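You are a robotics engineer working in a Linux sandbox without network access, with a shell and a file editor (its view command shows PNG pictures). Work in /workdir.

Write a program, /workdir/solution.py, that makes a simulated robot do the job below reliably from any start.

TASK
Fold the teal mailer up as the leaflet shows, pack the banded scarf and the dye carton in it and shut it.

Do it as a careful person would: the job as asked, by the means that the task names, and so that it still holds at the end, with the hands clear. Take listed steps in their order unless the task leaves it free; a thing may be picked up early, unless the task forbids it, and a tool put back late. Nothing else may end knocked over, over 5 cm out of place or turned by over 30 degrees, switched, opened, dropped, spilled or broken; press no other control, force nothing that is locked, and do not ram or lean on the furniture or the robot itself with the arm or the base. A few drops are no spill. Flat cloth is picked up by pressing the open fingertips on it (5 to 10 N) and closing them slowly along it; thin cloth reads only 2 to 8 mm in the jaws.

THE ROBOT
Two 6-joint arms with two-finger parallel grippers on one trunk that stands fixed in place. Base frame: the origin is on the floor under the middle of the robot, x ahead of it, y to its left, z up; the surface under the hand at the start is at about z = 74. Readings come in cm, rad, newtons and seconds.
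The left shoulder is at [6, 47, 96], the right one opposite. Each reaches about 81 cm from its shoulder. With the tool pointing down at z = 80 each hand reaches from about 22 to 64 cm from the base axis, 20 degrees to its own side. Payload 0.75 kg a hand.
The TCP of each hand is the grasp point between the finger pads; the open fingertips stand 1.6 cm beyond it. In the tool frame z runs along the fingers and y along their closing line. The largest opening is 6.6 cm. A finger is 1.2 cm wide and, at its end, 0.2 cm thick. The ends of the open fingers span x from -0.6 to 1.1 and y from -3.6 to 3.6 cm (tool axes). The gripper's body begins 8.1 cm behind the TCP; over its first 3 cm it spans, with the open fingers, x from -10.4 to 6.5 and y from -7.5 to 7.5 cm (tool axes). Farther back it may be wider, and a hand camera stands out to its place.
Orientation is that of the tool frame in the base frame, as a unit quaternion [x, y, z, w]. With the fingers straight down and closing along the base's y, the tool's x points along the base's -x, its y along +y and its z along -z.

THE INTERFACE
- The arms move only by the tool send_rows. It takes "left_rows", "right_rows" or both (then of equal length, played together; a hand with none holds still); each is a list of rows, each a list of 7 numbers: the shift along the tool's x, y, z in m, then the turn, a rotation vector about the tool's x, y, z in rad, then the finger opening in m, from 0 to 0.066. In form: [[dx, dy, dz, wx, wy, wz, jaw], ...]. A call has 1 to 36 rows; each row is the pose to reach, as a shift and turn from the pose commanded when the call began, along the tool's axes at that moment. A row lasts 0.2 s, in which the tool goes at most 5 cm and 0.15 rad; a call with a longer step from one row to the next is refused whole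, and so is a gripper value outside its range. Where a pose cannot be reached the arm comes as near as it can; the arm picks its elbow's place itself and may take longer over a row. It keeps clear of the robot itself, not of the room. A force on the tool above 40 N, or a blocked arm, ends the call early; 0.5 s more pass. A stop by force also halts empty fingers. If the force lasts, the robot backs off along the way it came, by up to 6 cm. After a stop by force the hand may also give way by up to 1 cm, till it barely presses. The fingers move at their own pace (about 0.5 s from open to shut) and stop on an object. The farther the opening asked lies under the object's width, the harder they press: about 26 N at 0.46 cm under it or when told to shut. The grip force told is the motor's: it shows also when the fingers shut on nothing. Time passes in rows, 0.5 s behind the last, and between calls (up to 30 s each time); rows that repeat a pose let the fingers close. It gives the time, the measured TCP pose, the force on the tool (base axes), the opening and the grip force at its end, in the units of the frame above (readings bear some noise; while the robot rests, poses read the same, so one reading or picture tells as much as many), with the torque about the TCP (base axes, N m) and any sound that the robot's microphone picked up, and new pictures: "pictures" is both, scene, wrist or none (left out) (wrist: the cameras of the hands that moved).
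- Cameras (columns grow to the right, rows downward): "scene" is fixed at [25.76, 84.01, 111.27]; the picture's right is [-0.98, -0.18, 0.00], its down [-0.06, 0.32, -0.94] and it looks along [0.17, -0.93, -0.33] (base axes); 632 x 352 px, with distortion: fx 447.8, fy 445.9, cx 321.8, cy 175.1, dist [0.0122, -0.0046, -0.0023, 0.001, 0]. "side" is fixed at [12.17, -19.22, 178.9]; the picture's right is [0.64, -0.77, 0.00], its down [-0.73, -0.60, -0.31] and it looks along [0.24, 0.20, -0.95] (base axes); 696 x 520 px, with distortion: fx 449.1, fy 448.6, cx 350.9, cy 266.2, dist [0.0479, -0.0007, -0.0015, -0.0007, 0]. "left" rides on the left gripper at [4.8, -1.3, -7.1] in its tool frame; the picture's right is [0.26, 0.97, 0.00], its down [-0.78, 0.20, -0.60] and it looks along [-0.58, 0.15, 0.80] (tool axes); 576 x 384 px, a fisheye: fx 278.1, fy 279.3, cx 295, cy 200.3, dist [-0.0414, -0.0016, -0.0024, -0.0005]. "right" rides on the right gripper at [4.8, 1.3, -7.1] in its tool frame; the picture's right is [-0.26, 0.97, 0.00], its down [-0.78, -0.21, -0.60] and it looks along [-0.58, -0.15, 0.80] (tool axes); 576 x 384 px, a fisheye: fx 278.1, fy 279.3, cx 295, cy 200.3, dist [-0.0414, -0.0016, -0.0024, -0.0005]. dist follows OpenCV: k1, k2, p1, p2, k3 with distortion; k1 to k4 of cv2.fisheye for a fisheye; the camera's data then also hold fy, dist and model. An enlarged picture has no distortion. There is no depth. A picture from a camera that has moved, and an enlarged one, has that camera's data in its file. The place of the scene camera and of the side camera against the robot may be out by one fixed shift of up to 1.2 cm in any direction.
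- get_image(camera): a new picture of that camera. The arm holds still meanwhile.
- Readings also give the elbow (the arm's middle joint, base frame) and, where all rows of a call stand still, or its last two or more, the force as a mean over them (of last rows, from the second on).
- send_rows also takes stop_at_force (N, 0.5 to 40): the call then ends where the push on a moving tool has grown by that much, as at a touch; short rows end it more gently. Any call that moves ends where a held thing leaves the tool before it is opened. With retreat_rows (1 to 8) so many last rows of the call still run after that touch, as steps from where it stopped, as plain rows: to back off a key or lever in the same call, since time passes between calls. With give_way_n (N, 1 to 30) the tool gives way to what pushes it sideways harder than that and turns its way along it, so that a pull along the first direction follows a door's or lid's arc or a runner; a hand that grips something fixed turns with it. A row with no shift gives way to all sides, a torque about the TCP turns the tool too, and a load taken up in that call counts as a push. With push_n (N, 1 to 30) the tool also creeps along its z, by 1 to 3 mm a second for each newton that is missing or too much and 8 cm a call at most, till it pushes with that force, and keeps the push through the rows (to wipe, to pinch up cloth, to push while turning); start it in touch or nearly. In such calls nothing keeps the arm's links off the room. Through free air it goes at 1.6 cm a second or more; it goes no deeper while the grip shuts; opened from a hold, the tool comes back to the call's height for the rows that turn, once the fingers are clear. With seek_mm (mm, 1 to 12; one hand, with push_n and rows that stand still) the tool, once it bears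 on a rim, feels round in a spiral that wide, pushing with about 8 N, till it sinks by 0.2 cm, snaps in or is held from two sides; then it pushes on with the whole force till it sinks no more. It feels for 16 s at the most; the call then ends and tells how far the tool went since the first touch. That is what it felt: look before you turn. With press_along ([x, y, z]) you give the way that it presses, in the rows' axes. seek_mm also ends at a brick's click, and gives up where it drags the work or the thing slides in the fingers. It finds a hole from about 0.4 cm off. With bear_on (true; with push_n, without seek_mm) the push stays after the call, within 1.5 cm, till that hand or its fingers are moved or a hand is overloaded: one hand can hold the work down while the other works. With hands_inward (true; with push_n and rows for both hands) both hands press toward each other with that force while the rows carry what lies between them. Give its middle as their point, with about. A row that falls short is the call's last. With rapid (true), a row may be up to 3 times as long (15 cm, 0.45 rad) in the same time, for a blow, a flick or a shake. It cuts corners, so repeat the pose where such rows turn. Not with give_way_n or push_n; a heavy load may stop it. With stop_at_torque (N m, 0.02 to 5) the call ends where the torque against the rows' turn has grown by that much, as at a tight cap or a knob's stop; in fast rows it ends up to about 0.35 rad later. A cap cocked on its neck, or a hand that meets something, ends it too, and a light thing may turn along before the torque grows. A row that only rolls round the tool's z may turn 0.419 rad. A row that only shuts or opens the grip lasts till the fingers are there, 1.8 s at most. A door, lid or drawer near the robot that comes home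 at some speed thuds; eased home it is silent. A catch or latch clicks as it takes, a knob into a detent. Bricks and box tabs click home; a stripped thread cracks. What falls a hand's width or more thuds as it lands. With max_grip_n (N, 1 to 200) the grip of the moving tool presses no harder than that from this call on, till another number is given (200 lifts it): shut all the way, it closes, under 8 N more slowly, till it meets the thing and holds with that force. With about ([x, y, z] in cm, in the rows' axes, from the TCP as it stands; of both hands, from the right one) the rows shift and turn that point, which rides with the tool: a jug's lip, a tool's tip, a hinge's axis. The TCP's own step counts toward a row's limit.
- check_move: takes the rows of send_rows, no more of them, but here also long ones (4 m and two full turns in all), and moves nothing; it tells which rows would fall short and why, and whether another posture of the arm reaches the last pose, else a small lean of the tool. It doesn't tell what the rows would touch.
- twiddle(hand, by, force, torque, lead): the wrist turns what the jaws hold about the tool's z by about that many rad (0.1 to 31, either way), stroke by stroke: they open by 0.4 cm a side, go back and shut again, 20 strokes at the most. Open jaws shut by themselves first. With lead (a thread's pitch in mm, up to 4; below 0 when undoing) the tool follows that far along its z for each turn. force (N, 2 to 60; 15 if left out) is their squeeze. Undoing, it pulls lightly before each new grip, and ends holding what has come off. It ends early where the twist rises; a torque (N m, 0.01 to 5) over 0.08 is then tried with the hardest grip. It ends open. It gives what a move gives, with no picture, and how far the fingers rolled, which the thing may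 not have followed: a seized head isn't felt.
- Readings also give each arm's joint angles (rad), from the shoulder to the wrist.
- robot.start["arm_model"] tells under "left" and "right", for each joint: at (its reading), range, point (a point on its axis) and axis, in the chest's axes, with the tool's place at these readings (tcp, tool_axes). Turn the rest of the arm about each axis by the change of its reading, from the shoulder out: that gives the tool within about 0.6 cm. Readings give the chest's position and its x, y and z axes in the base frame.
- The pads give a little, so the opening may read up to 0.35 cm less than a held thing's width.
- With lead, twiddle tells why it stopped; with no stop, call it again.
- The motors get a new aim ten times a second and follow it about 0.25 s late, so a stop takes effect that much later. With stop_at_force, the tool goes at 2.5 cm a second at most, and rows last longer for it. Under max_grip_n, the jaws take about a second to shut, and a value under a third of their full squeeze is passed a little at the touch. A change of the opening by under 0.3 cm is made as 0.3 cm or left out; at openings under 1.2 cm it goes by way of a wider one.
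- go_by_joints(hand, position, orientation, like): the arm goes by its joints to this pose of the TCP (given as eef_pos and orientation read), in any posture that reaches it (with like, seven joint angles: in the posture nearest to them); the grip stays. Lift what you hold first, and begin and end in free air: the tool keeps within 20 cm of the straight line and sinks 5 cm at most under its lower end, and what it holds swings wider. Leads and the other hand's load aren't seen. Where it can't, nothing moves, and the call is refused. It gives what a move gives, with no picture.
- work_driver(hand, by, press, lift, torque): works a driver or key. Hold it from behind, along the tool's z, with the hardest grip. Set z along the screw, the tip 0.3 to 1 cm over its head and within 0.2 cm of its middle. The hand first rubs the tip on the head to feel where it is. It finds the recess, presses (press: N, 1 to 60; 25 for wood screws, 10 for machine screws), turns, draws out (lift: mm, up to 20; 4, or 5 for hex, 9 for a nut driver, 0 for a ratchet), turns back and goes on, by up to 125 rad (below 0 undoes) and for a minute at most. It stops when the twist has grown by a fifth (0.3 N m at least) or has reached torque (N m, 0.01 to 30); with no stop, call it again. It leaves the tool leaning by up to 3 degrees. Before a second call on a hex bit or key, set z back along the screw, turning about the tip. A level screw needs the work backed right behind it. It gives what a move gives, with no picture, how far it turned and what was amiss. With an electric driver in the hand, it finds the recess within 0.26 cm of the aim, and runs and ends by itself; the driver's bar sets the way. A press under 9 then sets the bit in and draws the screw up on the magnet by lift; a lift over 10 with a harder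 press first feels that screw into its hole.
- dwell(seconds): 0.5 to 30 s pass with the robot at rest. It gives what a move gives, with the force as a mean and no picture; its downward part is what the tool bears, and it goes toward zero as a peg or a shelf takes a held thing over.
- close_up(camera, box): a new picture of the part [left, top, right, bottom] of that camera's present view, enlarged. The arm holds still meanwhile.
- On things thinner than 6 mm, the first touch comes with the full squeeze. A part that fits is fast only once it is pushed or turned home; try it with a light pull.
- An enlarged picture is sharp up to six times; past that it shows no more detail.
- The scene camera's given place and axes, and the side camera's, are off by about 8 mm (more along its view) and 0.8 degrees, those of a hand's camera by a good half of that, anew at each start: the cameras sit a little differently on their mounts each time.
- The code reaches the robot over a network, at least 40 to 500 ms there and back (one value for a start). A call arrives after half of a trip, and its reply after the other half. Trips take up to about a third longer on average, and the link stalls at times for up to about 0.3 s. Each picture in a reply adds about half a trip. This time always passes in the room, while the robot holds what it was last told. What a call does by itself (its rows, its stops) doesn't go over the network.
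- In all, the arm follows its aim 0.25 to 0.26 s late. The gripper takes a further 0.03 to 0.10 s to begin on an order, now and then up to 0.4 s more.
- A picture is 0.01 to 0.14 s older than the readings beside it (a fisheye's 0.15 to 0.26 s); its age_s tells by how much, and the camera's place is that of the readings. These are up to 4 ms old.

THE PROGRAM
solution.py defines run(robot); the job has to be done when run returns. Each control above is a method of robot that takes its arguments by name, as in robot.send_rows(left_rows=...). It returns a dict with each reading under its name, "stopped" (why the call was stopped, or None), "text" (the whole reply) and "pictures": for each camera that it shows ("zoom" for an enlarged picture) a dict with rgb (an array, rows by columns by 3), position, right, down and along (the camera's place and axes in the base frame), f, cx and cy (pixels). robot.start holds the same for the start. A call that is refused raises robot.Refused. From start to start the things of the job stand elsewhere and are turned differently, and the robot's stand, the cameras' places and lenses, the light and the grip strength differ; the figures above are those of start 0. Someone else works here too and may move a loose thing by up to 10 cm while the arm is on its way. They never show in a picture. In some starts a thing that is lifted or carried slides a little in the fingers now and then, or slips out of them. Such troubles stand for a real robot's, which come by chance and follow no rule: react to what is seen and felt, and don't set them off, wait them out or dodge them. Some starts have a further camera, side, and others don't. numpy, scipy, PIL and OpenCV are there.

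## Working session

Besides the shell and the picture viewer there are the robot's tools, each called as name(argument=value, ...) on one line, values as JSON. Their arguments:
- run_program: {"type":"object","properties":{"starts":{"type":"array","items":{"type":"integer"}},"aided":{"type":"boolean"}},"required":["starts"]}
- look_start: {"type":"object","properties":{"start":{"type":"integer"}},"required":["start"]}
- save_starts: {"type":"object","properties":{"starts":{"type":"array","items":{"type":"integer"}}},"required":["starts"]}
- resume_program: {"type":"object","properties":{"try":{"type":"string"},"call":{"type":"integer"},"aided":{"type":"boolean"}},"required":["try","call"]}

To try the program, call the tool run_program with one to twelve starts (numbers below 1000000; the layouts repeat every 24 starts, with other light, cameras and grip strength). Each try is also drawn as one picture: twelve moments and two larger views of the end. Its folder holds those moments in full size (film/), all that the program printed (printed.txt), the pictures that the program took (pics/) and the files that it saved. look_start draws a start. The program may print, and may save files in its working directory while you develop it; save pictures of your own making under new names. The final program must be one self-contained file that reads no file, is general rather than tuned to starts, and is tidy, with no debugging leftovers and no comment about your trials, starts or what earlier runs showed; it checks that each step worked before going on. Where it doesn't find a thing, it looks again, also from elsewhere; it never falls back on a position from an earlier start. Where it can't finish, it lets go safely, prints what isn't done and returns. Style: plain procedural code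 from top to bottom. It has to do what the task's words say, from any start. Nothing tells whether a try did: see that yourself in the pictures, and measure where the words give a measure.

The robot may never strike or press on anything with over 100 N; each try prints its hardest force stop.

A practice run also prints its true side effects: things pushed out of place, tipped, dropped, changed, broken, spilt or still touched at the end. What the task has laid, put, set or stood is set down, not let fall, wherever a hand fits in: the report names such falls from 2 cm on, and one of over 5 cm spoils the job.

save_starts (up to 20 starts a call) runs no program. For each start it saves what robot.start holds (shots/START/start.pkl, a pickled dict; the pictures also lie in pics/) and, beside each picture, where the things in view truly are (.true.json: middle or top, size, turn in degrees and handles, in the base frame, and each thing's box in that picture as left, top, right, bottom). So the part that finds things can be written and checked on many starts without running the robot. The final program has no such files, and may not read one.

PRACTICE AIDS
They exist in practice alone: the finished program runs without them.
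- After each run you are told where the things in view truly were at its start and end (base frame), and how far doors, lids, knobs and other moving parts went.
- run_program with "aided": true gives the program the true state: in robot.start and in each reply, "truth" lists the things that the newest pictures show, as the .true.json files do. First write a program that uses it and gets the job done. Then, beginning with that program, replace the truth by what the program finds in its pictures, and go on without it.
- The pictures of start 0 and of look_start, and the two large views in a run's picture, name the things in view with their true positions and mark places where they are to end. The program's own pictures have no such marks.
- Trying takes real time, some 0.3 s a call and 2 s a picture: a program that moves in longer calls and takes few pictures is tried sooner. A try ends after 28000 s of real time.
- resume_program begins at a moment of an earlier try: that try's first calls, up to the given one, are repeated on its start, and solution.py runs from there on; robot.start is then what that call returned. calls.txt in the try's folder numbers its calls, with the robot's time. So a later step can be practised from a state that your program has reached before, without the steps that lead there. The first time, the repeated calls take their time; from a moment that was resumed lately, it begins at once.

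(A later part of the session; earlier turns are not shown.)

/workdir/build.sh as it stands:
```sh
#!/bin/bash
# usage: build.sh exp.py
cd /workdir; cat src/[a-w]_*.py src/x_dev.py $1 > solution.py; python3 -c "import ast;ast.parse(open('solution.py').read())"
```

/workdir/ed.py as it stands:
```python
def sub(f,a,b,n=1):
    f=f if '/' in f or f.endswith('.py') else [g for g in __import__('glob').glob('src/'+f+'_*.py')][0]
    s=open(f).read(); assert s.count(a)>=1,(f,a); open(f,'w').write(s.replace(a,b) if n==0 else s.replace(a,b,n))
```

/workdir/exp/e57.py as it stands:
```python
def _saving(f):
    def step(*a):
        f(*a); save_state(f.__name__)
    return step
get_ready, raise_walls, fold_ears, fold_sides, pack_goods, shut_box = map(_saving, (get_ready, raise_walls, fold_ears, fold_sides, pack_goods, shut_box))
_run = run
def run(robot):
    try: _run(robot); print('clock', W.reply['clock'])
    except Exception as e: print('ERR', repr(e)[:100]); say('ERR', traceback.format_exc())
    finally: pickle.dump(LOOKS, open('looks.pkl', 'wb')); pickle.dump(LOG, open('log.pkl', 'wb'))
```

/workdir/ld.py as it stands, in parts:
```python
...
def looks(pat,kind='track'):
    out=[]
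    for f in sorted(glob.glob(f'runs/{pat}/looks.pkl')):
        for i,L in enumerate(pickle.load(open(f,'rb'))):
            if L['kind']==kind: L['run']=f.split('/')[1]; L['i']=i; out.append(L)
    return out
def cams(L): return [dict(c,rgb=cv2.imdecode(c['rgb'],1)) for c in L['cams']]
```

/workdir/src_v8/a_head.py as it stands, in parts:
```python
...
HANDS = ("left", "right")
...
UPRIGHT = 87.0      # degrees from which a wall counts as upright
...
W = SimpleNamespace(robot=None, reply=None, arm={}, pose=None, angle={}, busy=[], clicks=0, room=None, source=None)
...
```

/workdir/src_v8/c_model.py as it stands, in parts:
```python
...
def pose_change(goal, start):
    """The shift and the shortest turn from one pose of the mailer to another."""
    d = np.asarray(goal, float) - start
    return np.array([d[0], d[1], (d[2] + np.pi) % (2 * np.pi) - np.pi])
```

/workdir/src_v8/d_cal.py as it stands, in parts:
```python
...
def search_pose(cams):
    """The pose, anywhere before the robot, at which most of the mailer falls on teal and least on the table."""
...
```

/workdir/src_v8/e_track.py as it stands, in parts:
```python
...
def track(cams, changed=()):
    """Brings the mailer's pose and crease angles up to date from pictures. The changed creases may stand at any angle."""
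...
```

```bash
cd /workdir; cat src/d_cal.py; cat rep.py; cat tk.py | head -40
```

```text
# ---------------------------------------------------------------- seeing the fingers and the flat blank

def finger_corners(jaw, s):
    """Corners of the last 3.2 cm of a finger in the tool frame: four at its end, four behind."""
    y = jaw / 2
    return np.array([(0.87, y, 1.6), (0.87, y + 0.21, 1.6), (-0.11, y + 0.21, 1.6), (-0.11, y, 1.6),
                     (1.52, y + 0.31, -1.6), (1.52, y + 1.57, -1.6), (-1.25, y + 1.57, -1.6),
                     (-1.25, y + 0.31, -1.6)]) * [1, s, 1]


def finger_silhouette(jaw, eye):
    """Points on the fingers' outline as seen from eye, with the edge's direction and the way out of the finger."""
    faces = [(0, 1, 2, 3), (0, 1, 5, 4), (1, 2, 6, 5), (2, 3, 7, 6), (3, 0, 4, 7)]
    found = []
    for s in (1, -1):
        c = finger_corners(jaw, s)
        facing = []
        for f in faces:
            n = np.cross(c[f[2]] - c[f[0]], c[f[3]] - c[f[1]])
            facing.append(n @ (c[f[0]] - c.mean(0)) * (n @ (eye - c[f[0]])) > 0)
        for i in range(5):
            for j in range(i):
                ends = c[sorted(set(faces[i]) & set(faces[j]))]
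                if len(ends) == 2 and facing[i] != facing[j] and np.linalg.norm(ends[1] - ends[0]) > 0.5:
                    along = unit(ends[1] - ends[0])
                    found += [(p, along, unit(p - c.mean(0)))
                              for p in np.linspace(ends[0] + 0.15 * along, ends[1] - 0.15 * along, 12)]
    return [np.array(a) for a in zip(*found)]


def edge_normals(cam, points, along, outward):
    uv = project(cam, points)
    n = (project(cam, points + 0.02 * along) - uv)[:, ::-1] * [1, -1]
    n /= np.linalg.norm(n, axis=1)[:, None] + 1e-9
    return uv, n * np.sign(np.sum(n * (project(cam, points + 0.02 * outward) - uv), 1))[:, None]


def find_drop(image, uv, normal, reach, ratio):
    """Where, within reach pixels along each normal, the image falls most steeply to under ratio of its value."""
    steps = np.arange(-reach - 3, reach + 3.1, 0.5)
    profile = sample(image, uv[:, None] + steps[None, :, None] * normal[:, None])
    fall = profile[:, :-4] - profile[:, 4:]
    score = fall[:, 4:-4] * (profile[:, 10:-2] < ratio * profile[:, :-12]) / (1 + (steps[6:-6] / reach) ** 2)
    k, i = score.argmax(1) + 4, np.arange(len(uv))
    a, b, c = fall[i, k - 1], fall[i, k], fall[i, k + 1]
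    shift = steps[k + 2] + np.clip(0.25 * (a - c) / np.minimum(a - 2 * b + c, -1e-3), -0.5, 0.5)
    return uv + shift[:, None] * normal, score.max(1)


def align_camera(cam, points, seen, normal, weight, scale, stiffness, home=None):
    """Moves the camera so that the points fall on the edges seen. Gives it, the misses and the information matrix."""
    for _ in range(3):
        miss = np.sum((project(cam, points) - seen) * normal, 1)
        jac = np.array([np.sum((project(nudged(cam, d), points) - seen) * normal, 1) - miss
                        for d in np.eye(6) * 1e-4]).T / 1e-4
        w = weight / (1 + (miss / scale) ** 2)
        info = jac.T @ (jac * w[:, None])
        away = np.r_[cam["position"] - home["position"], turn_of(cam["R"] @ home["R"].T)] if home else np.zeros(6)
        cam = nudged(cam, -np.linalg.solve(info + np.diag(stiffness), jac.T @ (w * miss) + stiffness * away))
    return cam, miss, info


def fit_mount(hand):
    """Finds the hand camera's true place in the tool frame from the fingers in its picture; the best fit so far is kept."""
    arm, home = W.arm[hand], camera_of(W.reply["pictures"][hand])
    rot = Rotation.from_quat(W.reply[hand + "_orientation"]).as_matrix()
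    home.update(position=rot.T @ (home["position"] - W.reply[hand + "_eef_pos"]), R=rot.T @ home["R"])
    bright = cv2.GaussianBlur(home["rgb"][..., 1].astype(np.float32), (0, 0), 0.6)
    for guess in np.vstack([np.zeros(3), np.diag([0.8, 0.5, 0.8]), -np.diag([0.8, 0.5, 0.8])]):
        cam = dict(home, position=home["position"] + guess)
        for reach in (30, 25, 15, 8, 4, 3, 2):
            points, along, outward = finger_silhouette(W.reply[hand + "_grip_width"], cam["position"])
            uv, normal = edge_normals(cam, points, along, outward)
            seen, score = find_drop(bright, uv, -normal, reach, 0.65)
            cam, miss, _ = align_camera(cam, points, seen, normal, score > 12, reach / 4,
                                        np.array([0.25, 0.25, 0.25, 1e4, 1e4, 1e4]), home)
        agreeing = np.mean((score > 12) / (1 + miss ** 2))
        if agreeing > arm.mount[2]:
            arm.mount = cam["position"], cam["R"], agreeing


def hand_camera(hand, picture):
    p, rot = tool_pose(hand)
    place, axes, _ = W.arm[hand].mount
    return dict(picture, position=p + rot @ place, R=rot @ axes)


def fit_flat(cam, pose, reaches=(30, 20, 12, 8, 5, 3, 3)):
    """The camera's true place against the flat blank, how many edge points agree, and the information matrix."""
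    rgb = cv2.GaussianBlur(cam["rgb"].astype(np.float32), (0, 0), 0.7)
    teal, bright = np.clip(rgb[..., 1] - rgb[..., 0], 0, None), rgb.max(2)
    points, outward = in_world(FLAT_POINTS, pose), FLAT_NORMALS @ mailer_axes(pose).T
    for reach in reaches:
        uv, normal = edge_normals(cam, points, np.cross(UP, outward), outward)
        seen, score = find_drop(teal, uv, normal, reach, 0.45)
        good = ((score > 10) & (seen > 3).all(1) & (seen < np.array(teal.shape[::-1]) - 4).all(1)
                & (sample(bright, seen + 7 * normal) > 60))
        cam, miss, info = align_camera(cam, points, seen, normal, good, reach / 5, np.array([5, 5, 5, 500, 500, 500.0]))
    return cam, int((good & (np.abs(miss) < 1)).sum()), info


def pictures(*hands):
    play({hand: [Pose(*W.arm[hand].goal, W.arm[hand].jaw, W.arm[hand].force)] for hand in hands}, pictures="wrist")
    return [hand_camera(hand, W.reply["pictures"][hand]) for hand in hands]


def colours(cam):
    """Which pixels show the teal card, and which the wooden table."""
    r, g, b = cv2.split(cv2.GaussianBlur(cam["rgb"].astype(np.float32), (0, 0), 0.8))
    warmth = (r - b) / (r + b + 20) * (r > 70)
    return (g - r > 0.17 * (g + r + 10)) & (b < 1.25 * g), warmth > 0.55 * np.median(np.r_[warmth[warmth > 0.12], 0.25])


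def pick(image, uv):
    """The image's nearest pixels, and 0 outside it."""
    u, v = np.rint(uv[..., 0]).astype(int), np.rint(uv[..., 1]).astype(int)
    return np.pad(image, 1)[np.clip(v + 1, 0, image.shape[0] + 1), np.clip(u + 1, 0, image.shape[1] + 1)]


def search_pose(cams):
    """The pose, anywhere before the robot, at which most of the mailer falls on teal and least on the table."""
    points = folded(SURFACE, W.angle)
    signs = [cv2.blur(np.subtract(*colours(cam), dtype=np.float32), (5, 5)) for cam in cams]

    def ranked(xs, ys, yaws, stride):
        places = np.array([(x, y, 0) for x in xs for y in ys])
        found = []
        for yaw in yaws:
            world = in_world(points[::stride], (0, 0, yaw)) + places[:, None]
            score = sum(pick(sign, project(cam, world)).mean(1) for cam, sign in zip(cams, signs))
            found.append((score.max() / len(cams), (*places[score.argmax(), :2], yaw)))
        return sorted(found, reverse=True)
    steps = np.linspace(-1, 1, 7)
    coarse = ranked(np.arange(20, 54, 2.0), np.arange(-20, 42, 2.0), np.radians(np.arange(-270, 90, 10)), 3)
    score, pose = max(ranked(x + 2 * steps, y + 2 * steps, yaw + 0.1 * steps, 1)[0] for _, (x, y, yaw) in coarse[:5])
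    return np.array(pose), score


def fit_arms(views):
    """The joints' offsets and the blank's pose that best explain where the hands were seen to be against the blank."""
    def misses(x):
        out = [3 * x[3:], 0.01 * (x[:3] - W.pose)]
        for hand, q, p, rot in views:
            p1, r1 = forward(W.arm[hand], q + x[3:].reshape(2, 6)[HANDS.index(hand)])[:2]
            out += [p1 - in_world(p, x[:3]), 10 * turn_of(r1 @ (mailer_axes(x[:3]) @ rot).T)]
        return np.concatenate(out)
    fit = least_squares(misses, np.r_[W.pose, W.arm["left"].offset, W.arm["right"].offset], loss="soft_l1", f_scale=0.3)
    W.pose = fit.x[:3]
    for arm, offset in zip(W.arm.values(), fit.x[3:].reshape(2, 6)):
        p, rot = forward(arm, inverse(arm, *arm.goal, arm.q + arm.offset)[0] - arm.offset + offset)[:2]
        arm.goal, arm.offset = (p, rot), offset
    return np.sqrt(np.mean(fit.fun[15:] ** 2))


def sight_blank(hand, cam):
    """The hand's joints and its true pose in the mailer's frame, from its picture of the flat blank; None if unsure."""
    arm, pose = W.arm[hand], W.pose
    true, count, _ = fit_flat(cam, pose)
    if count < 250:
        found = search_pose([cam])[0]
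        again, more, _ = fit_flat(cam, found)
        if more > count:
            true, count, pose = again, more, found
    rot = true["R"] @ arm.mount[1].T
    place = (true["position"] - rot @ arm.mount[0] - in_world([0, 0, 0], pose)) @ mailer_axes(pose)
    return (hand, arm.q.copy(), place, mailer_axes(pose).T @ rot) if count > 120 else None


"""python3 rep.py PREFIX... : steps that were done more than once, with the state after each"""
import sys,glob,re,collections
for p in sys.argv[1:]:
  for d in sorted(glob.glob(f'runs/{p}_*')):
    L=open(d+'/log.txt').read().replace('step/','').split('\n'); c=collections.Counter()
    for l in L:
        m=re.search(r'(\w+)/look_while_held',l)
        if m: c[m[1]]+=1
    N=dict(loosen_ear=2,raise_wall=2,fold_ear=4,lift_side=2,latch_side=2,pack=2,fold_wing=2)
    print(d[5:],' '.join(f'{k}x{v}' for k,v in c.items() if v>N.get(k,1)),'slides',sum(' slide ' in l for l in L),'blocked',sum('BLOCKED' in l for l in L))
"""python3 tk.py pattern [chain] : tracker errors on saved looks"""
import ld,chk,sys,numpy as np,time,cv2,pickle,types,glob
S=types.ModuleType('S'); exec(compile(''.join(open(f).read() for f in sorted(glob.glob('/workdir/src/[a-w]_*.py'))),'sol','exec'),S.__dict__); W=S.W
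short=lambda n:''.join(w[0] for w in n.split()) if ' ' in n else n
def draw(cams,state):
    ims=[]; rots,shifts=S.world_frames(state)
    for c in cams:
        c=S.prepared(c); im=cv2.resize(c['rgb'][...,::-1],None,fx=1.5,fy=1.5); P,_,m,_=S.match_edges(c,rots,shifts,4)
        for u,e in zip(S.project(c,P),m): cv2.circle(im,tuple(np.int32((u+0.5)*1.5*4-2)),5,(0,255,255) if abs(e)<1.5 else (255,0,255) if abs(e)<5 else (0,0,255),-1,shift=2)
        ims.append(im[:,110:750])
    return np.hstack(ims)
def state(): return np.r_[W.pose,[W.angle[n] for n in S.NAMES]]
def one(L,prev=None):
    W.pose=L['pose'].copy(); W.angle=dict(L['angle'])
    if prev: W.angle=dict(prev[1]); W.pose=prev[0] if np.allclose(L['pose'],prev[2]) else W.pose
    S.track(ld.cams(L),L['changed']); return W.pose.copy(),dict(W.angle),L['tpose']
if __name__=='__main__':
    OWN={}; E=[]; prev=None; run=None; t0=time.time()
    for L in ld.looks(sys.argv[1]):
        if 'tpose' not in L: continue
        if L['run']!=run: prev=None; run=L['run']
        try: prev=one(L,prev if len(sys.argv)>2 else None)
        except S.Stuck as e: print(L['run'][1:],L['i'],'STUCK',e); prev=None; continue
        d=S.pose_change(W.pose,L['tpose']); d=np.r_[d[:2]@S.mailer_axes()[:2,:2],np.degrees(d[2])]; E.append((len(L['cams']),*d))
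        if len(L['cams'])==1: sg=np.sign(S.in_mailer(L['cams'][0]['position'])[0]); OWN.setdefault(L['where'].split('/')[-1],[]).append(d*[sg,1,sg])
        bad={short(k):f'{W.angle[k]:.0f}/{v:.0f}' for k,v in L['tangle'].items() if abs(W.angle[k]-v)>(4 if k in('front','back') else 8)}
        if bad or abs(d[:2]).max()>0.35 or abs(d[2])>1.5: print(L['run'][1:],L['i'],f"{L['clock']:.0f}",L['where'][-22:],len(L['cams']),d.round(2),' '.join(k+'='+v for k,v in bad.items()),flush=True)
    E=np.array(E)
    for n in (1,2): e=E[E[:,0]==n,1:]; print(n,len(e),'med',np.median(e,0).round(2),'p80',np.percentile(abs(e),80,0).round(2))
    for k,v in OWN.items(): print(k,len(v),np.mean(v,0).round(2),np.std(v,0).round(2))
    print('sec/look',round((time.time()-t0)/len(E),2))
```

```bash
cd /workdir; cp -r src src_v9; PYTHONPATH=. python3 - <<'EOF'
from ed import sub
sub('e', '''    found = []
    for pose in (W.pose, W.pose + pose_change(search_pose(cams)[0], W.pose)):
''', '''    found, jump = [], pose_change(search_pose(cams)[0], W.pose)
    jump[2] = (jump[2] + np.pi / 2) % np.pi - np.pi / 2      # the shut box looks the same when turned half round
    for pose in (W.pose, W.pose + jump):
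''')
sub('f', '''    track(cams, changed)
    return cams
''', '''    track(cams, changed)
    for hand, cam in zip(hands, cams):
        if hand + " wing" in changed:      # only the near camera sees a wing's angle well
            track([cam], changed)
    return cams
''')
EOF
cat > wb.py <<'EOF'
import sys,glob,numpy as np,ld
from multiprocessing import Pool
exec(''.join(open(f).read() for f in sorted(glob.glob('src/[a-w]_*.py'))))
def one(L):
    W.pose=L['pose']; W.angle=dict(L['angle']); cams=ld.cams(L); track(cams,L['changed']); name=L['changed'][0]; a=W.angle[name]; p=W.pose.copy()
    track([cams[HANDS.index(name.split()[0])]],L['changed'])
    return f"{L['run']} {L['clock']:.0f} {name} both {a:.0f} near {W.angle[name]:.0f} truth {L.get('tangle',{}).get(name,-1):.0f} dpose {(W.pose-p).round(2)}"
Ls=[L for pat in sys.argv[1:] for L in ld.looks(pat) if L['changed'] and 'wing' in L['changed'][0] and len(L['cams'])==2]
with Pool(4) as P: print('\n'.join(P.map(one,Ls)))
EOF
nproc; time python3 wb.py '079_*' '082_*'; grep -l "ERR (" runs/07*/log.txt | head -20
```

```text
2
079_start48 1158 right wing both 92 near 87 truth -1 dpose [ 0.22  0.45 -0.  ]
079_start48 1223 left wing both 92 near 87 truth -1 dpose [ 0.1  -0.38  0.  ]
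079_start49 1400 right wing both 90 near 88 truth -1 dpose [ 0.13  0.2  -0.01]
079_start49 1470 left wing both 91 near 86 truth -1 dpose [ 0.04 -0.39 -0.  ]
079_start50 1232 right wing both 96 near 91 truth -1 dpose [0.17 0.48 0.  ]
079_start50 1298 left wing both 91 near 32 truth -1 dpose [ 0.06 -0.3   0.  ]
079_start51 1308 right wing both 92 near 89 truth -1 dpose [ 0.08  0.24 -0.01]
079_start51 1376 left wing both 91 near 88 truth -1 dpose [ 0.07 -0.27  0.01]
079_start52 1486 right wing both 97 near 89 truth -1 dpose [0.25 0.78 0.01]
079_start52 1554 left wing both 72 near 86 truth -1 dpose [ 0.09 -0.05  0.01]
079_start52 1623 left wing both 63 near 86 truth -1 dpose [ 0.02 -0.22  0.02]
079_start52 1692 left wing both 87 near 87 truth -1 dpose [ 0.1  -0.08  0.01]
079_start53 1264 right wing both 91 near 90 truth -1 dpose [ 0.06  0.05 -0.01]
079_start53 1331 left wing both 88 near 86 truth -1 dpose [ 0.03 -0.07  0.01]
079_start54 1373 right wing both 92 near 90 truth -1 dpose [ 0.07  0.14 -0.  ]
079_start54 1443 left wing both 90 near 87 truth -1 dpose [ 0.04 -0.21  0.  ]
079_start55 1249 right wing both 93 near 88 truth -1 dpose [ 0.08  0.29 -0.01]
079_start55 1313 left wing both 90 near 89 truth -1 dpose [ 0.04 -0.11  0.01]
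079_start56 1225 right wing both 92 near 89 truth -1 dpose [ 0.08  0.2  -0.01]
079_start56 1295 left wing both 91 near 88 truth -1 dpose [ 0.1  -0.18  0.01]
079_start57 1252 right wing both 95 near 91 truth -1 dpose [ 0.07  0.31 -0.  ]
079_start57 1345 left wing both 66 near 89 truth -1 dpose [ 0.09 -0.31  0.  ]
079_start57 1408 left wing both 92 near 90 truth -1 dpose [ 0.08 -0.22  0.  ]
079_start59 1284 right wing both 93 near 32 truth -1 dpose [ 0.43  0.54 -0.01]
079_start59 1347 left wing both 88 near 87 truth -1 dpose [-0.06 -0.07 -0.  ]
082_start60 1114 right wing both 94 near 89 truth -1 dpose [ 0.31  0.46 -0.01]
082_start60 1178 left wing both 89 near 88 truth -1 dpose [-0.06 -0.05 -0.01]
082_start61 1202 right wing both 90 near 89 truth -1 dpose [ 0.02  0.06 -0.  ]
082_start61 1266 left wing both 90 near 88 truth -1 dpose [ 0.05 -0.19  0.  ]
082_start62 1152 right wing both 91 near 89 truth -1 dpose [ 0.13  0.23 -0.  ]
082_start62 1218 left wing both 93 near 87 truth -1 dpose [ 0.02 -0.37 -0.  ]
082_start63 1102 right wing both 93 near 91 truth -1 dpose [ 0.1   0.2  -0.01]
082_start63 1167 left wing both 89 near 88 truth -1 dpose [ 0.07 -0.13  0.01]
082_start65 1219 right wing both 94 near 91 truth -1 dpose [ 0.06  0.21 -0.  ]
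082_start65 1284 left wing both 70 near 87 truth -1 dpose [-0.03 -0.1   0.  ]
082_start65 1347 left wing both 62 near 88 truth -1 dpose [-0.04 -0.1  -0.  ]
082_start65 1411 left wing both 91 near 89 truth -1 dpose [ 0.02 -0.18  0.  ]
082_start66 1116 right wing both 90 near 90 truth -1 dpose [ 0.03  0.05 -0.  ]
082_start66 1180 left wing both 90 near 86 truth -1 dpose [ 0.04 -0.23  0.  ]
082_start67 1255 right wing both 93 near 89 truth -1 dpose [ 0.13  0.38 -0.01]
082_start67 1320 left wing both 92 near 88 truth -1 dpose [ 0.17 -0.37  0.01]
082_start68 1316 right wing both 64 near 89 truth -1 dpose [-0.04  0.03 -0.  ]
082_start68 1385 right wing both 92 near 91 truth -1 dpose [ 0.04  0.1  -0.  ]
082_start68 1454 left wing both 91 near 85 truth -1 dpose [ 0.1  -0.44  0.01]
082_start69 1173 right wing both 94 near 91 truth -1 dpose [ 0.1   0.22 -0.01]
082_start69 1239 left wing both 88 near 87 truth -1 dpose [-0.04 -0.11 -0.  ]
082_start70 1370 right wing both 92 near 89 truth -1 dpose [ 0.05  0.25 -0.  ]
082_start70 1434 left wing both 90 near 88 truth -1 dpose [ 0.01 -0.12  0.  ]
082_start71 1143 right wing both 92 near 89 truth -1 dpose [ 0.1   0.27 -0.01]
082_start71 1206 left wing both 91 near 88 truth -1 dpose [ 0.01 -0.25  0.  ]
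runs/074_start25/log.txt
runs/075_start25/log.txt
runs/076_start25/log.txt
real	1m26.668s
user	2m43.676s
sys	0m1.091s
```

```bash
cd /workdir; PYTHONPATH=. python3 - <<'EOF'
from ed import sub
sub('f', '''        if hand + " wing" in changed:      # only the near camera sees a wing's angle well
''', '''        if hand + " wing" in changed and W.angle[hand + " wing"] < UPRIGHT:      # the far camera tends to read it low
''')
EOF
python3 rep.py 079 082; cat src/[a-w]_*.py > /tmp/final.py; python3 -m pyflakes /tmp/final.py 2>&1 | head; awk '{ if (length($0)>130) c++ } END {print c, NR}' /tmp/final.py; grep -n "print(" /tmp/final.py
```

```text
079_start48  slides 4 blocked 0
079_start49 crease_back_wallx2 slides 6 blocked 0
079_start50 crease_back_wallx2 slides 3 blocked 0
079_start51 crease_back_wallx2 slides 5 blocked 0
079_start52 crease_back_wallx2 lift_sidex3 fold_wingx4 slides 9 blocked 1
079_start53 crease_back_wallx2 slides 4 blocked 0
079_start54 crease_back_wallx2 slides 5 blocked 0
079_start55 crease_back_wallx2 slides 5 blocked 0
079_start56  slides 3 blocked 0
079_start57 crease_back_wallx2 fold_wingx3 slides 7 blocked 1
079_start58 crease_front_wallx2 crease_back_wallx2 lift_sidex5 slides 5 blocked 4
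079_start59 crease_back_wallx2 slides 6 blocked 1
082_start60  slides 4 blocked 0
082_start61 crease_back_wallx2 slides 4 blocked 0
082_start62 crease_back_wallx2 slides 2 blocked 2
082_start63  slides 3 blocked 0
082_start64 crease_back_wallx2 slides 1 blocked 1
082_start65 fold_wingx4 slides 7 blocked 0
082_start66  slides 4 blocked 0
082_start67 crease_back_wallx2 slides 6 blocked 0
082_start68 crease_back_wallx2 fold_wingx3 slides 4 blocked 0
082_start69  slides 5 blocked 0
082_start70 crease_back_wallx2 packx3 slides 9 blocked 3
082_start71  slides 6 blocked 0
python3.13: No module named pyflakes
7 1650
1284:def footprint():
1299:    points, change = footprint(), pose_change(goal, W.pose)
1355:        points = np.vstack([footprint(), [(reach, y, 0) for y in range(-7, 8)], [(reach - 3, y, 0) for y in range(-12, 13)]])
1644:        print("The mailer is folded, packed and shut.")
1648:        print(f"Stopped: {trouble}. Not done: {', '.join(name for _, name in to_do)}.")
```

```bash
cd /workdir; ./build.sh exp/e57.py
```

```text
(no output)
```

run_program(starts=[72,73,74,75,76,77,78,79,80,81,82,83])

```text
start 72: the program ran to its end; ended at 1350 s after 477 calls; force stops 0; side effects: none; picture: runs/083_start72/film.png
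truly, at the start (base frame, cm): teal mailer middle [26.8, 10.2, 74.1], turned -98.0 degrees; banded scarf middle [43.2, -38.2, 75.8], turned 147.0 degrees; teal mailer inside top [27.2, 10.2, 74.3], turned -98.0 degrees; dye carton middle [49.1, -30.1, 75.8], turned 138.0 degrees; teal mailer back wall middle [35.5, 9.0, 74.1], turned to -0.0 degrees (shut 90.0, open 0.0); teal mailer right back ear middle [33.7, -2.4, 74.1], turned to 0.0 degrees (shut 90.0, open 0.0); teal mailer lid middle [44.0, 7.7, 74.1], turned to -0.0 degrees (shut 90.0, open 0.0); teal mailer right lid wing middle [42.5, -2.7, 74.1], turned to 0.0 degrees (shut 90.0, open 0.0); teal mailer right outer wall middle [24.9, -2.1, 74.1], turned to -0.0 degrees (shut 90.0, open 0.0); goods board middle [46.1, -34.2, 74.4], turned 143.0 degrees; teal mailer left back ear middle [37.0, 20.3, 74.1], turned to 0.0 degrees (shut 90.0, open 0.0); teal mailer left lid wing middle [45.6, 18.1, 74.1], turned to 0.0 degrees (shut 90.0, open 0.0); teal mailer right wall top middle [24.4, -5.6, 74.1], turned to 0.0 degrees (shut 90.0, open 0.0); teal mailer tuck flap middle [52.2, 6.5, 74.1], turned to -0.0 degrees (shut 90.0, open 0.0); teal mailer left outer wall middle [28.6, 22.6, 74.1], turned to -0.0 degrees (shut 90.0, open 0.0); teal mailer front wall middle [18.1, 11.5, 74.1], turned to 0.0 degrees (shut 90.0, open 0.0)
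truly, at the end (base frame, cm): teal mailer middle [37.3, 5.8, 74.1], turned -88.0 degrees; banded scarf middle [36.8, 5.6, 75.2], turned 92.0 degrees; dye carton middle [36.6, 5.4, 77.1], turned 91.0 degrees; teal mailer right wall top middle [37.5, -3.2, 80.4], turned to 93.4 degrees (shut 90.0, open 0.0); teal mailer left wall top middle [37.0, 14.8, 80.4], turned to 93.4 degrees (shut 90.0, open 0.0); teal mailer right outer wall middle [37.6, -3.5, 77.3], turned to 89.6 degrees (shut 90.0, open 0.0); teal mailer left outer wall middle [36.9, 15.2, 77.3], turned to 89.6 degrees (shut 90.0, open 0.0); teal mailer right lid wing middle [37.6, -2.4, 77.9], turned to 90.0 degrees (shut 90.0, open 0.0); teal mailer left lid wing middle [37.1, 14.0, 77.9], turned to 89.6 degrees (shut 90.0, open 0.0); teal mailer right inner wall middle [37.5, -2.8, 77.3], turned to 85.9 degrees (shut 90.0, open 0.0); teal mailer left front ear middle [33.8, 14.7, 77.2], turned to 89.9 degrees (shut 90.0, open 0.0); teal mailer right front ear middle [34.4, -3.3, 77.2], turned to 89.8 degrees (shut 90.0, open 0.0); teal mailer left inner wall middle [37.0, 14.4, 77.3], turned to 85.9 degrees (shut 90.0, open 0.0); teal mailer right back ear middle [40.6, -3.1, 77.1], turned to 89.8 degrees (shut 90.0, open 0.0); teal mailer left back ear middle [40.0, 14.9, 77.1], turned to 89.9 degrees (shut 90.0, open 0.0); teal mailer lid middle [37.3, 5.8, 80.2], turned to 91.3 degrees (shut 90.0, open 0.0)
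truly, parts that move: teal mailer back wall turns from 90 (shut) to 0 (open) degrees: -0 at the start, -0 to 100.1 on the way, 91.1 at the end; teal mailer right back ear turns from 90 (shut) to 0 (open) degrees: 0 at the start, -23 to 167 on the way, 89.8 at the end; teal mailer lid turns from 90 (shut) to 0 (open) degrees: -0 at the start, -8.6 to 91.4 on the way, 91.3 at the end; teal mailer right lid wing turns from 90 (shut) to 0 (open) degrees: 0 at the start, 0 to 150.7 on the way, 90 at the end; teal mailer right outer wall turns from 90 (shut) to 0 (open) degrees: -0 at the start, -0.1 to 90.7 on the way, 89.6 at the end; teal mailer left back ear turns from 90 (shut) to 0 (open) degrees: 0 at the start, -23 to 165.8 on the way, 89.9 at the end; teal mailer left lid wing turns from 90 (shut) to 0 (open) degrees: 0 at the start, -1.5 to 150 on the way, 89.6 at the end; teal mailer right wall top turns from 90 (shut) to 0 (open) degrees: 0 at the start, -0.6 to 94.8 on the way, 93.4 at the end
The mailer is folded, packed and shut.
clock 1350.1

start 73: the program ran to its end; ended at 1415 s after 486 calls; force stops 0; side effects: none; picture: runs/083_start73/film.png
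truly, at the start (base frame, cm): teal mailer middle [31.9, 18.0, 74.1], turned -95.0 degrees; banded scarf middle [44.2, -24.2, 75.8], turned 74.0 degrees; teal mailer inside top [32.3, 18.0, 74.3], turned -95.0 degrees; dye carton middle [53.6, -27.6, 75.8], turned 65.0 degrees; teal mailer back wall middle [40.7, 17.3, 74.1], turned to -0.0 degrees (shut 90.0, open 0.0); teal mailer right outer wall middle [30.9, 5.6, 74.1], turned to -0.0 degrees (shut 90.0, open 0.0); teal mailer right back ear middle [39.6, 5.9, 74.1], turned to 0.0 degrees (shut 90.0, open 0.0); teal mailer front wall middle [23.2, 18.7, 74.1], turned to 0.0 degrees (shut 90.0, open 0.0); teal mailer right wall top middle [30.6, 2.1, 74.1], turned to 0.0 degrees (shut 90.0, open 0.0); teal mailer right front ear middle [22.3, 7.3, 74.1], turned to -0.0 degrees (shut 90.0, open 0.0); teal mailer right inner wall middle [30.3, -1.3, 74.1], turned to 0.0 degrees (shut 90.0, open 0.0); teal mailer lid middle [49.3, 16.6, 74.1], turned to -0.0 degrees (shut 90.0, open 0.0); teal mailer left outer wall middle [32.9, 30.5, 74.1], turned to -0.0 degrees (shut 90.0, open 0.0); teal mailer left back ear middle [41.5, 28.8, 74.1], turned to 0.0 degrees (shut 90.0, open 0.0); teal mailer right lid wing middle [48.5, 6.1, 74.1], turned to 0.0 degrees (shut 90.0, open 0.0); teal mailer left front ear middle [24.2, 30.2, 74.1], turned to -0.0 degrees (shut 90.0, open 0.0)
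truly, at the end (base frame, cm): teal mailer middle [36.1, 5.9, 74.1], turned -86.0 degrees; banded scarf middle [35.8, 6.0, 75.2], turned 94.0 degrees; dye carton middle [35.5, 5.5, 77.1], turned 94.0 degrees; teal mailer left wall top middle [35.4, 14.9, 80.4], turned to 93.4 degrees (shut 90.0, open 0.0); teal mailer right wall top middle [36.8, -3.0, 80.4], turned to 92.8 degrees (shut 90.0, open 0.0); teal mailer left outer wall middle [35.3, 15.3, 77.3], turned to 89.6 degrees (shut 90.0, open 0.0); teal mailer left lid wing middle [35.5, 14.2, 77.9], turned to 89.0 degrees (shut 90.0, open 0.0); teal mailer left inner wall middle [35.4, 14.6, 77.3], turned to 85.9 degrees (shut 90.0, open 0.0); teal mailer left front ear middle [32.2, 14.7, 77.2], turned to 89.5 degrees (shut 90.0, open 0.0); teal mailer right outer wall middle [36.8, -3.4, 77.3], turned to 89.6 degrees (shut 90.0, open 0.0); teal mailer right lid wing middle [36.8, -2.2, 77.9], turned to 89.8 degrees (shut 90.0, open 0.0); teal mailer left back ear middle [38.4, 15.2, 77.1], turned to 89.5 degrees (shut 90.0, open 0.0); teal mailer right inner wall middle [36.7, -2.7, 77.3], turned to 86.6 degrees (shut 90.0, open 0.0); teal mailer right back ear middle [39.8, -2.8, 77.1], turned to 90.0 degrees (shut 90.0, open 0.0); teal mailer lid middle [36.1, 5.9, 80.2], turned to 91.5 degrees (shut 90.0, open 0.0); teal mailer tuck flap middle [30.7, 5.5, 77.2], turned to 88.1 degrees (shut 90.0, open 0.0)
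truly, parts that move: teal mailer back wall turns from 90 (shut) to 0 (open) degrees: -0 at the start, -0 to 99.2 on the way, 90.7 at the end; teal mailer right outer wall turns from 90 (shut) to 0 (open) degrees: -0 at the start, -0.1 to 90.7 on the way, 89.6 at the end; teal mailer right back ear turns from 90 (shut) to 0 (open) degrees: 0 at the start, -30.6 to 168.6 on the way, 90 at the end; teal mailer front wall turns from 90 (shut) to 0 (open) degrees: 0 at the start, 0 to 143.6 on the way, 89.4 at the end; teal mailer right wall top turns from 90 (shut) to 0 (open) degrees: 0 at the start, -1 to 96.2 on the way, 92.8 at the end; teal mailer right front ear turns from 90 (shut) to 0 (open) degrees: -0 at the start, -15.1 to 164.1 on the way, 89.9 at the end; teal mailer right inner wall turns from 90 (shut) to 0 (open) degrees: 0 at the start, 0 to 109.8 on the way, 86.6 at the end; teal mailer lid turns from 90 (shut) to 0 (open) degrees: -0 at the start, -10.9 to 91.5 on the way, 91.5 at the end
The mailer is folded, packed and shut.
clock 1414.5

start 74: the program ran to its end; ended at 1235 s after 454 calls; force stops 0; side effects: none; picture: runs/083_start74/film.png
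truly, at the start (base frame, cm): teal mailer middle [32.7, 5.8, 74.1], turned -85.0 degrees; banded scarf middle [54.0, -32.6, 75.8], turned -104.0 degrees; teal mailer inside top [33.1, 5.9, 74.3], turned -85.0 degrees; dye carton middle [44.6, -29.4, 75.8], turned -113.0 degrees; teal mailer back wall middle [41.5, 6.6, 74.1], turned to -0.0 degrees (shut 90.0, open 0.0); teal mailer right inner wall middle [34.4, -13.5, 74.1], turned to 0.0 degrees (shut 90.0, open 0.0); teal mailer front wall middle [24.0, 5.1, 74.1], turned to 0.0 degrees (shut 90.0, open 0.0); teal mailer right outer wall middle [33.8, -6.6, 74.1], turned to -0.0 degrees (shut 90.0, open 0.0); teal mailer right back ear middle [42.4, -4.8, 74.1], turned to 0.0 degrees (shut 90.0, open 0.0); goods board middle [49.3, -31.0, 74.4], turned -108.0 degrees; teal mailer left outer wall middle [31.6, 18.3, 74.1], turned to -0.0 degrees (shut 90.0, open 0.0); teal mailer left back ear middle [40.3, 18.1, 74.1], turned to 0.0 degrees (shut 90.0, open 0.0); teal mailer right wall top middle [34.1, -10.1, 74.1], turned to 0.0 degrees (shut 90.0, open 0.0); teal mailer right front ear middle [25.1, -6.4, 74.1], turned to -0.0 degrees (shut 90.0, open 0.0); teal mailer lid middle [50.1, 7.4, 74.1], turned to -0.0 degrees (shut 90.0, open 0.0); teal mailer left front ear middle [23.0, 16.5, 74.1], turned to -0.0 degrees (shut 90.0, open 0.0)
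truly, at the end (base frame, cm): teal mailer middle [37.3, 7.6, 74.1], turned -83.0 degrees; banded scarf middle [36.9, 7.5, 75.2], turned 96.0 degrees; teal mailer inside top [37.7, 7.6, 74.3], turned -83.0 degrees; dye carton middle [36.8, 7.3, 77.1], turned 96.0 degrees; teal mailer left wall top middle [36.2, 16.5, 80.4], turned to 94.5 degrees (shut 90.0, open 0.0); teal mailer right wall top middle [38.4, -1.4, 80.4], turned to 93.6 degrees (shut 90.0, open 0.0); teal mailer left outer wall middle [36.2, 16.9, 77.3], turned to 89.6 degrees (shut 90.0, open 0.0); teal mailer left lid wing middle [36.4, 15.8, 77.9], turned to 89.0 degrees (shut 90.0, open 0.0); teal mailer right outer wall middle [38.5, -1.7, 77.3], turned to 89.6 degrees (shut 90.0, open 0.0); teal mailer right lid wing middle [38.4, -0.5, 77.9], turned to 91.5 degrees (shut 90.0, open 0.0); teal mailer left front ear middle [33.0, 16.1, 77.2], turned to 89.5 degrees (shut 90.0, open 0.0); teal mailer left inner wall middle [36.3, 16.2, 77.3], turned to 84.8 degrees (shut 90.0, open 0.0); teal mailer right inner wall middle [38.4, -1.0, 77.3], turned to 85.8 degrees (shut 90.0, open 0.0); teal mailer right front ear middle [35.3, -1.7, 77.2], turned to 90.0 degrees (shut 90.0, open 0.0); teal mailer left back ear middle [39.3, 16.9, 77.1], turned to 89.5 degrees (shut 90.0, open 0.0); teal mailer right back ear middle [41.5, -0.9, 77.1], turned to 90.1 degrees (shut 90.0, open 0.0)
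truly, parts that move: teal mailer back wall turns from 90 (shut) to 0 (open) degrees: -0 at the start, -0 to 97.2 on the way, 91.1 at the end; teal mailer right inner wall turns from 90 (shut) to 0 (open) degrees: 0 at the start, 0 to 109.2 on the way, 85.8 at the end; teal mailer front wall turns from 90 (shut) to 0 (open) degrees: 0 at the start, 0 to 146 on the way, 89.2 at the end; teal mailer right outer wall turns from 90 (shut) to 0 (open) degrees: -0 at the start, -0.1 to 90.7 on the way, 89.6 at the end; teal mailer right back ear turns from 90 (shut) to 0 (open) degrees: 0 at the start, -43.7 to 166.4 on the way, 90.1 at the end; teal mailer left outer wall turns from 90 (shut) to 0 (open) degrees: -0 at the start, -0 to 90.5 on the way, 89.6 at the end; teal mailer left back ear turns from 90 (shut) to 0 (open) degrees: 0 at the start, -43.7 to 168.7 on the way, 89.5 at the end; teal mailer right wall top turns from 90 (shut) to 0 (open) degrees: 0 at the start, -0.7 to 98.7 on the way, 93.6 at the end
The mailer is folded, packed and shut.
clock 1234.5

start 75: the program ran to its end; ended at 1449 s after 488 calls; force stops 0; side effects: none; picture: runs/083_start75/film.png
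truly, at the start (base frame, cm): teal mailer middle [36.9, 15.1, 74.1], turned -122.0 degrees; banded scarf middle [54.1, -26.7, 75.8], turned 180.0 degrees; teal mailer inside top [37.2, 14.8, 74.3], turned -122.0 degrees; dye carton middle [54.9, -16.8, 75.8], turned 171.0 degrees; teal mailer front wall middle [29.5, 19.7, 74.1], turned to 0.0 degrees (shut 90.0, open 0.0); teal mailer left outer wall middle [43.5, 25.7, 74.1], turned to -0.0 degrees (shut 90.0, open 0.0); teal mailer back wall middle [44.4, 10.4, 74.1], turned to -0.0 degrees (shut 90.0, open 0.0); teal mailer left front ear middle [35.6, 29.4, 74.1], turned to -0.0 degrees (shut 90.0, open 0.0); teal mailer left back ear middle [50.3, 20.2, 74.1], turned to 0.0 degrees (shut 90.0, open 0.0); teal mailer left wall top middle [45.4, 28.6, 74.1], turned to 0.0 degrees (shut 90.0, open 0.0); teal mailer right outer wall middle [30.3, 4.4, 74.1], turned to -0.0 degrees (shut 90.0, open 0.0); teal mailer right front ear middle [23.5, 9.9, 74.1], turned to -0.0 degrees (shut 90.0, open 0.0); teal mailer left inner wall middle [47.2, 31.5, 74.1], turned to 0.0 degrees (shut 90.0, open 0.0); teal mailer right back ear middle [38.2, 0.7, 74.1], turned to 0.0 degrees (shut 90.0, open 0.0); goods board middle [54.5, -21.7, 74.4], turned 176.0 degrees; teal mailer lid middle [51.7, 5.8, 74.1], turned to -0.0 degrees (shut 90.0, open 0.0)
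truly, at the end (base frame, cm): teal mailer middle [34.5, 6.1, 74.1], turned -80.0 degrees; banded scarf middle [34.2, 6.0, 75.2], turned -81.0 degrees; teal mailer inside top [34.9, 6.2, 74.3], turned -80.0 degrees; dye carton middle [34.0, 5.8, 77.1], turned -81.0 degrees; teal mailer left wall top middle [32.9, 15.0, 80.4], turned to 93.2 degrees (shut 90.0, open 0.0); teal mailer right wall top middle [36.2, -2.7, 80.4], turned to 93.7 degrees (shut 90.0, open 0.0); teal mailer left lid wing middle [33.2, 14.3, 77.9], turned to 89.0 degrees (shut 90.0, open 0.0); teal mailer left outer wall middle [32.9, 15.3, 77.3], turned to 89.6 degrees (shut 90.0, open 0.0); teal mailer left back ear middle [36.0, 15.6, 77.1], turned to 89.8 degrees (shut 90.0, open 0.0); teal mailer left inner wall middle [33.0, 14.6, 77.3], turned to 86.2 degrees (shut 90.0, open 0.0); teal mailer right outer wall middle [36.2, -3.1, 77.3], turned to 89.6 degrees (shut 90.0, open 0.0); teal mailer right lid wing middle [36.1, -1.9, 77.9], turned to 90.1 degrees (shut 90.0, open 0.0); teal mailer right front ear middle [33.0, -3.3, 77.2], turned to 90.0 degrees (shut 90.0, open 0.0); teal mailer left front ear middle [29.8, 14.4, 77.2], turned to 89.6 degrees (shut 90.0, open 0.0); teal mailer right inner wall middle [36.1, -2.4, 77.3], turned to 85.6 degrees (shut 90.0, open 0.0); teal mailer right back ear middle [39.2, -2.2, 77.1], turned to 90.0 degrees (shut 90.0, open 0.0)
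truly, parts that move: teal mailer front wall turns from 90 (shut) to 0 (open) degrees: 0 at the start, 0 to 146.1 on the way, 89.4 at the end; teal mailer left outer wall turns from 90 (shut) to 0 (open) degrees: -0 at the start, -0 to 90.6 on the way, 89.6 at the end; teal mailer back wall turns from 90 (shut) to 0 (open) degrees: -0 at the start, -0 to 99.3 on the way, 90.9 at the end; teal mailer left front ear turns from 90 (shut) to 0 (open) degrees: -0 at the start, -22.3 to 167.9 on the way, 89.6 at the end; teal mailer left back ear turns from 90 (shut) to 0 (open) degrees: 0 at the start, -35.4 to 166.4 on the way, 89.8 at the end; teal mailer left wall top turns from 90 (shut) to 0 (open) degrees: 0 at the start, -0.7 to 98.5 on the way, 93.2 at the end; teal mailer right outer wall turns from 90 (shut) to 0 (open) degrees: -0 at the start, -0.1 to 90.7 on the way, 89.6 at the end; teal mailer right front ear turns from 90 (shut) to 0 (open) degrees: -0 at the start, -22.1 to 166.1 on the way, 90 at the end
The mailer is folded, packed and shut.
clock 1448.2

start 76: the program ran to its end; ended at 228 s after 103 calls; force stops 0; side effects: none; picture: runs/083_start76/film.png
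truly, at the start (base frame, cm): teal mailer middle [43.4, 15.0, 74.1], turned -44.0 degrees; banded scarf middle [41.1, -19.9, 75.8], turned -131.0 degrees; teal mailer inside top [43.7, 15.3, 74.3], turned -44.0 degrees; dye carton middle [34.1, -12.9, 75.8], turned -140.0 degrees; goods board middle [37.6, -16.4, 74.4], turned -135.0 degrees; teal mailer left front ear middle [29.2, 16.8, 74.1], turned to -0.0 degrees (shut 90.0, open 0.0); teal mailer left outer wall middle [34.5, 23.7, 74.1], turned to -0.0 degrees (shut 90.0, open 0.0); teal mailer left wall top middle [32.0, 26.2, 74.1], turned to 0.0 degrees (shut 90.0, open 0.0); teal mailer front wall middle [37.3, 8.7, 74.1], turned to 0.0 degrees (shut 90.0, open 0.0); teal mailer right front ear middle [45.6, 0.8, 74.1], turned to -0.0 degrees (shut 90.0, open 0.0); teal mailer left inner wall middle [29.6, 28.6, 74.1], turned to 0.0 degrees (shut 90.0, open 0.0); teal mailer left back ear middle [41.3, 29.2, 74.1], turned to 0.0 degrees (shut 90.0, open 0.0); teal mailer back wall middle [49.6, 21.3, 74.1], turned to -0.0 degrees (shut 90.0, open 0.0); teal mailer right outer wall middle [52.4, 6.2, 74.1], turned to -0.0 degrees (shut 90.0, open 0.0); teal mailer right wall top middle [54.9, 3.8, 74.1], turned to 0.0 degrees (shut 90.0, open 0.0); teal mailer right inner wall middle [57.3, 1.4, 74.1], turned to 0.0 degrees (shut 90.0, open 0.0)
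truly, at the end (base frame, cm): teal mailer middle [37.5, 21.4, 74.2], turned -88.0 degrees; banded scarf middle [41.1, -19.9, 75.8], turned -131.0 degrees; teal mailer inside top [37.9, 21.4, 74.3], turned -88.0 degrees; dye carton middle [34.1, -12.9, 75.8], turned -140.0 degrees; teal mailer left inner wall middle [36.8, 40.8, 74.2], turned to 0.1 degrees (shut 90.0, open 0.0); teal mailer left wall top middle [36.9, 37.3, 74.2], turned to -0.1 degrees (shut 90.0, open 0.0); teal mailer right inner wall middle [38.1, 2.0, 74.2], turned to 0.1 degrees (shut 90.0, open 0.0); teal mailer right wall top middle [38.0, 5.4, 74.2], turned to -0.1 degrees (shut 90.0, open 0.0); teal mailer left outer wall middle [37.1, 33.8, 74.2], turned to 0.0 degrees (shut 90.0, open 0.0); teal mailer right outer wall middle [37.9, 8.9, 74.2], turned to 0.0 degrees (shut 90.0, open 0.0); teal mailer right front ear middle [29.2, 9.6, 74.2], turned to 0.1 degrees (shut 90.0, open 0.0); teal mailer left front ear middle [28.4, 32.6, 74.2], turned to 0.0 degrees (shut 90.0, open 0.0); teal mailer left back ear middle [45.8, 33.1, 74.2], turned to 0.1 degrees (shut 90.0, open 0.0); teal mailer right back ear middle [46.5, 10.1, 74.2], turned to 0.1 degrees (shut 90.0, open 0.0); goods board middle [37.6, -16.4, 74.4], turned -135.0 degrees; teal mailer front wall middle [28.7, 21.1, 74.2], turned to 0.1 degrees (shut 90.0, open 0.0)
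truly, parts that move: teal mailer left front ear turns from 90 (shut) to 0 (open) degrees: -0 at the start, -0 to -0 on the way, 0 at the end; teal mailer left outer wall turns from 90 (shut) to 0 (open) degrees: -0 at the start, -0 to -0 on the way, 0 at the end; teal mailer left wall top turns from 90 (shut) to 0 (open) degrees: 0 at the start, -0.2 to 0 on the way, -0.1 at the end; teal mailer front wall turns from 90 (shut) to 0 (open) degrees: 0 at the start, 0 to 0.1 on the way, 0.1 at the end; teal mailer right front ear turns from 90 (shut) to 0 (open) degrees: -0 at the start, -0 to 0.1 on the way, 0.1 at the end; teal mailer left inner wall turns from 90 (shut) to 0 (open) degrees: 0 at the start, 0 to 0.1 on the way, 0.1 at the end; teal mailer left back ear turns from 90 (shut) to 0 (open) degrees: 0 at the start, -0.2 to 0.1 on the way, 0.1 at the end; teal mailer back wall turns from 90 (shut) to 0 (open) degrees: -0 at the start, -0.1 to -0 on the way, -0 at the end
Stopped: the mailer does not slide into reach. Not done: raising the front and back walls, folding the ears in, rolling the side walls in, packing the scarf and the carton, shutting the lid.
clock 228.0

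start 77: the program ran to its end; ended at 1527 s after 494 calls; force stops 0; side effects: none; picture: runs/083_start77/film.png
truly, at the start (base frame, cm): teal mailer middle [32.6, 16.4, 74.1], turned -97.0 degrees; banded scarf middle [33.3, -20.6, 75.8], turned 21.0 degrees; teal mailer inside top [33.0, 16.4, 74.3], turned -97.0 degrees; dye carton middle [36.3, -30.1, 75.8], turned 12.0 degrees; goods board middle [34.8, -25.4, 74.4], turned 17.0 degrees; teal mailer back wall middle [41.4, 15.3, 74.1], turned to -0.0 degrees (shut 90.0, open 0.0); teal mailer left back ear middle [42.6, 26.8, 74.1], turned to 0.0 degrees (shut 90.0, open 0.0); teal mailer left outer wall middle [34.2, 28.8, 74.1], turned to -0.0 degrees (shut 90.0, open 0.0); teal mailer left wall top middle [34.6, 32.3, 74.1], turned to 0.0 degrees (shut 90.0, open 0.0); teal mailer front wall middle [23.9, 17.5, 74.1], turned to 0.0 degrees (shut 90.0, open 0.0); teal mailer lid middle [49.9, 14.3, 74.1], turned to -0.0 degrees (shut 90.0, open 0.0); teal mailer left front ear middle [25.4, 28.9, 74.1], turned to -0.0 degrees (shut 90.0, open 0.0); teal mailer left lid wing middle [51.3, 24.7, 74.1], turned to 0.0 degrees (shut 90.0, open 0.0); teal mailer right back ear middle [39.8, 3.9, 74.1], turned to 0.0 degrees (shut 90.0, open 0.0); teal mailer left inner wall middle [35.0, 35.7, 74.1], turned to 0.0 degrees (shut 90.0, open 0.0); teal mailer right outer wall middle [31.0, 4.0, 74.1], turned to -0.0 degrees (shut 90.0, open 0.0)
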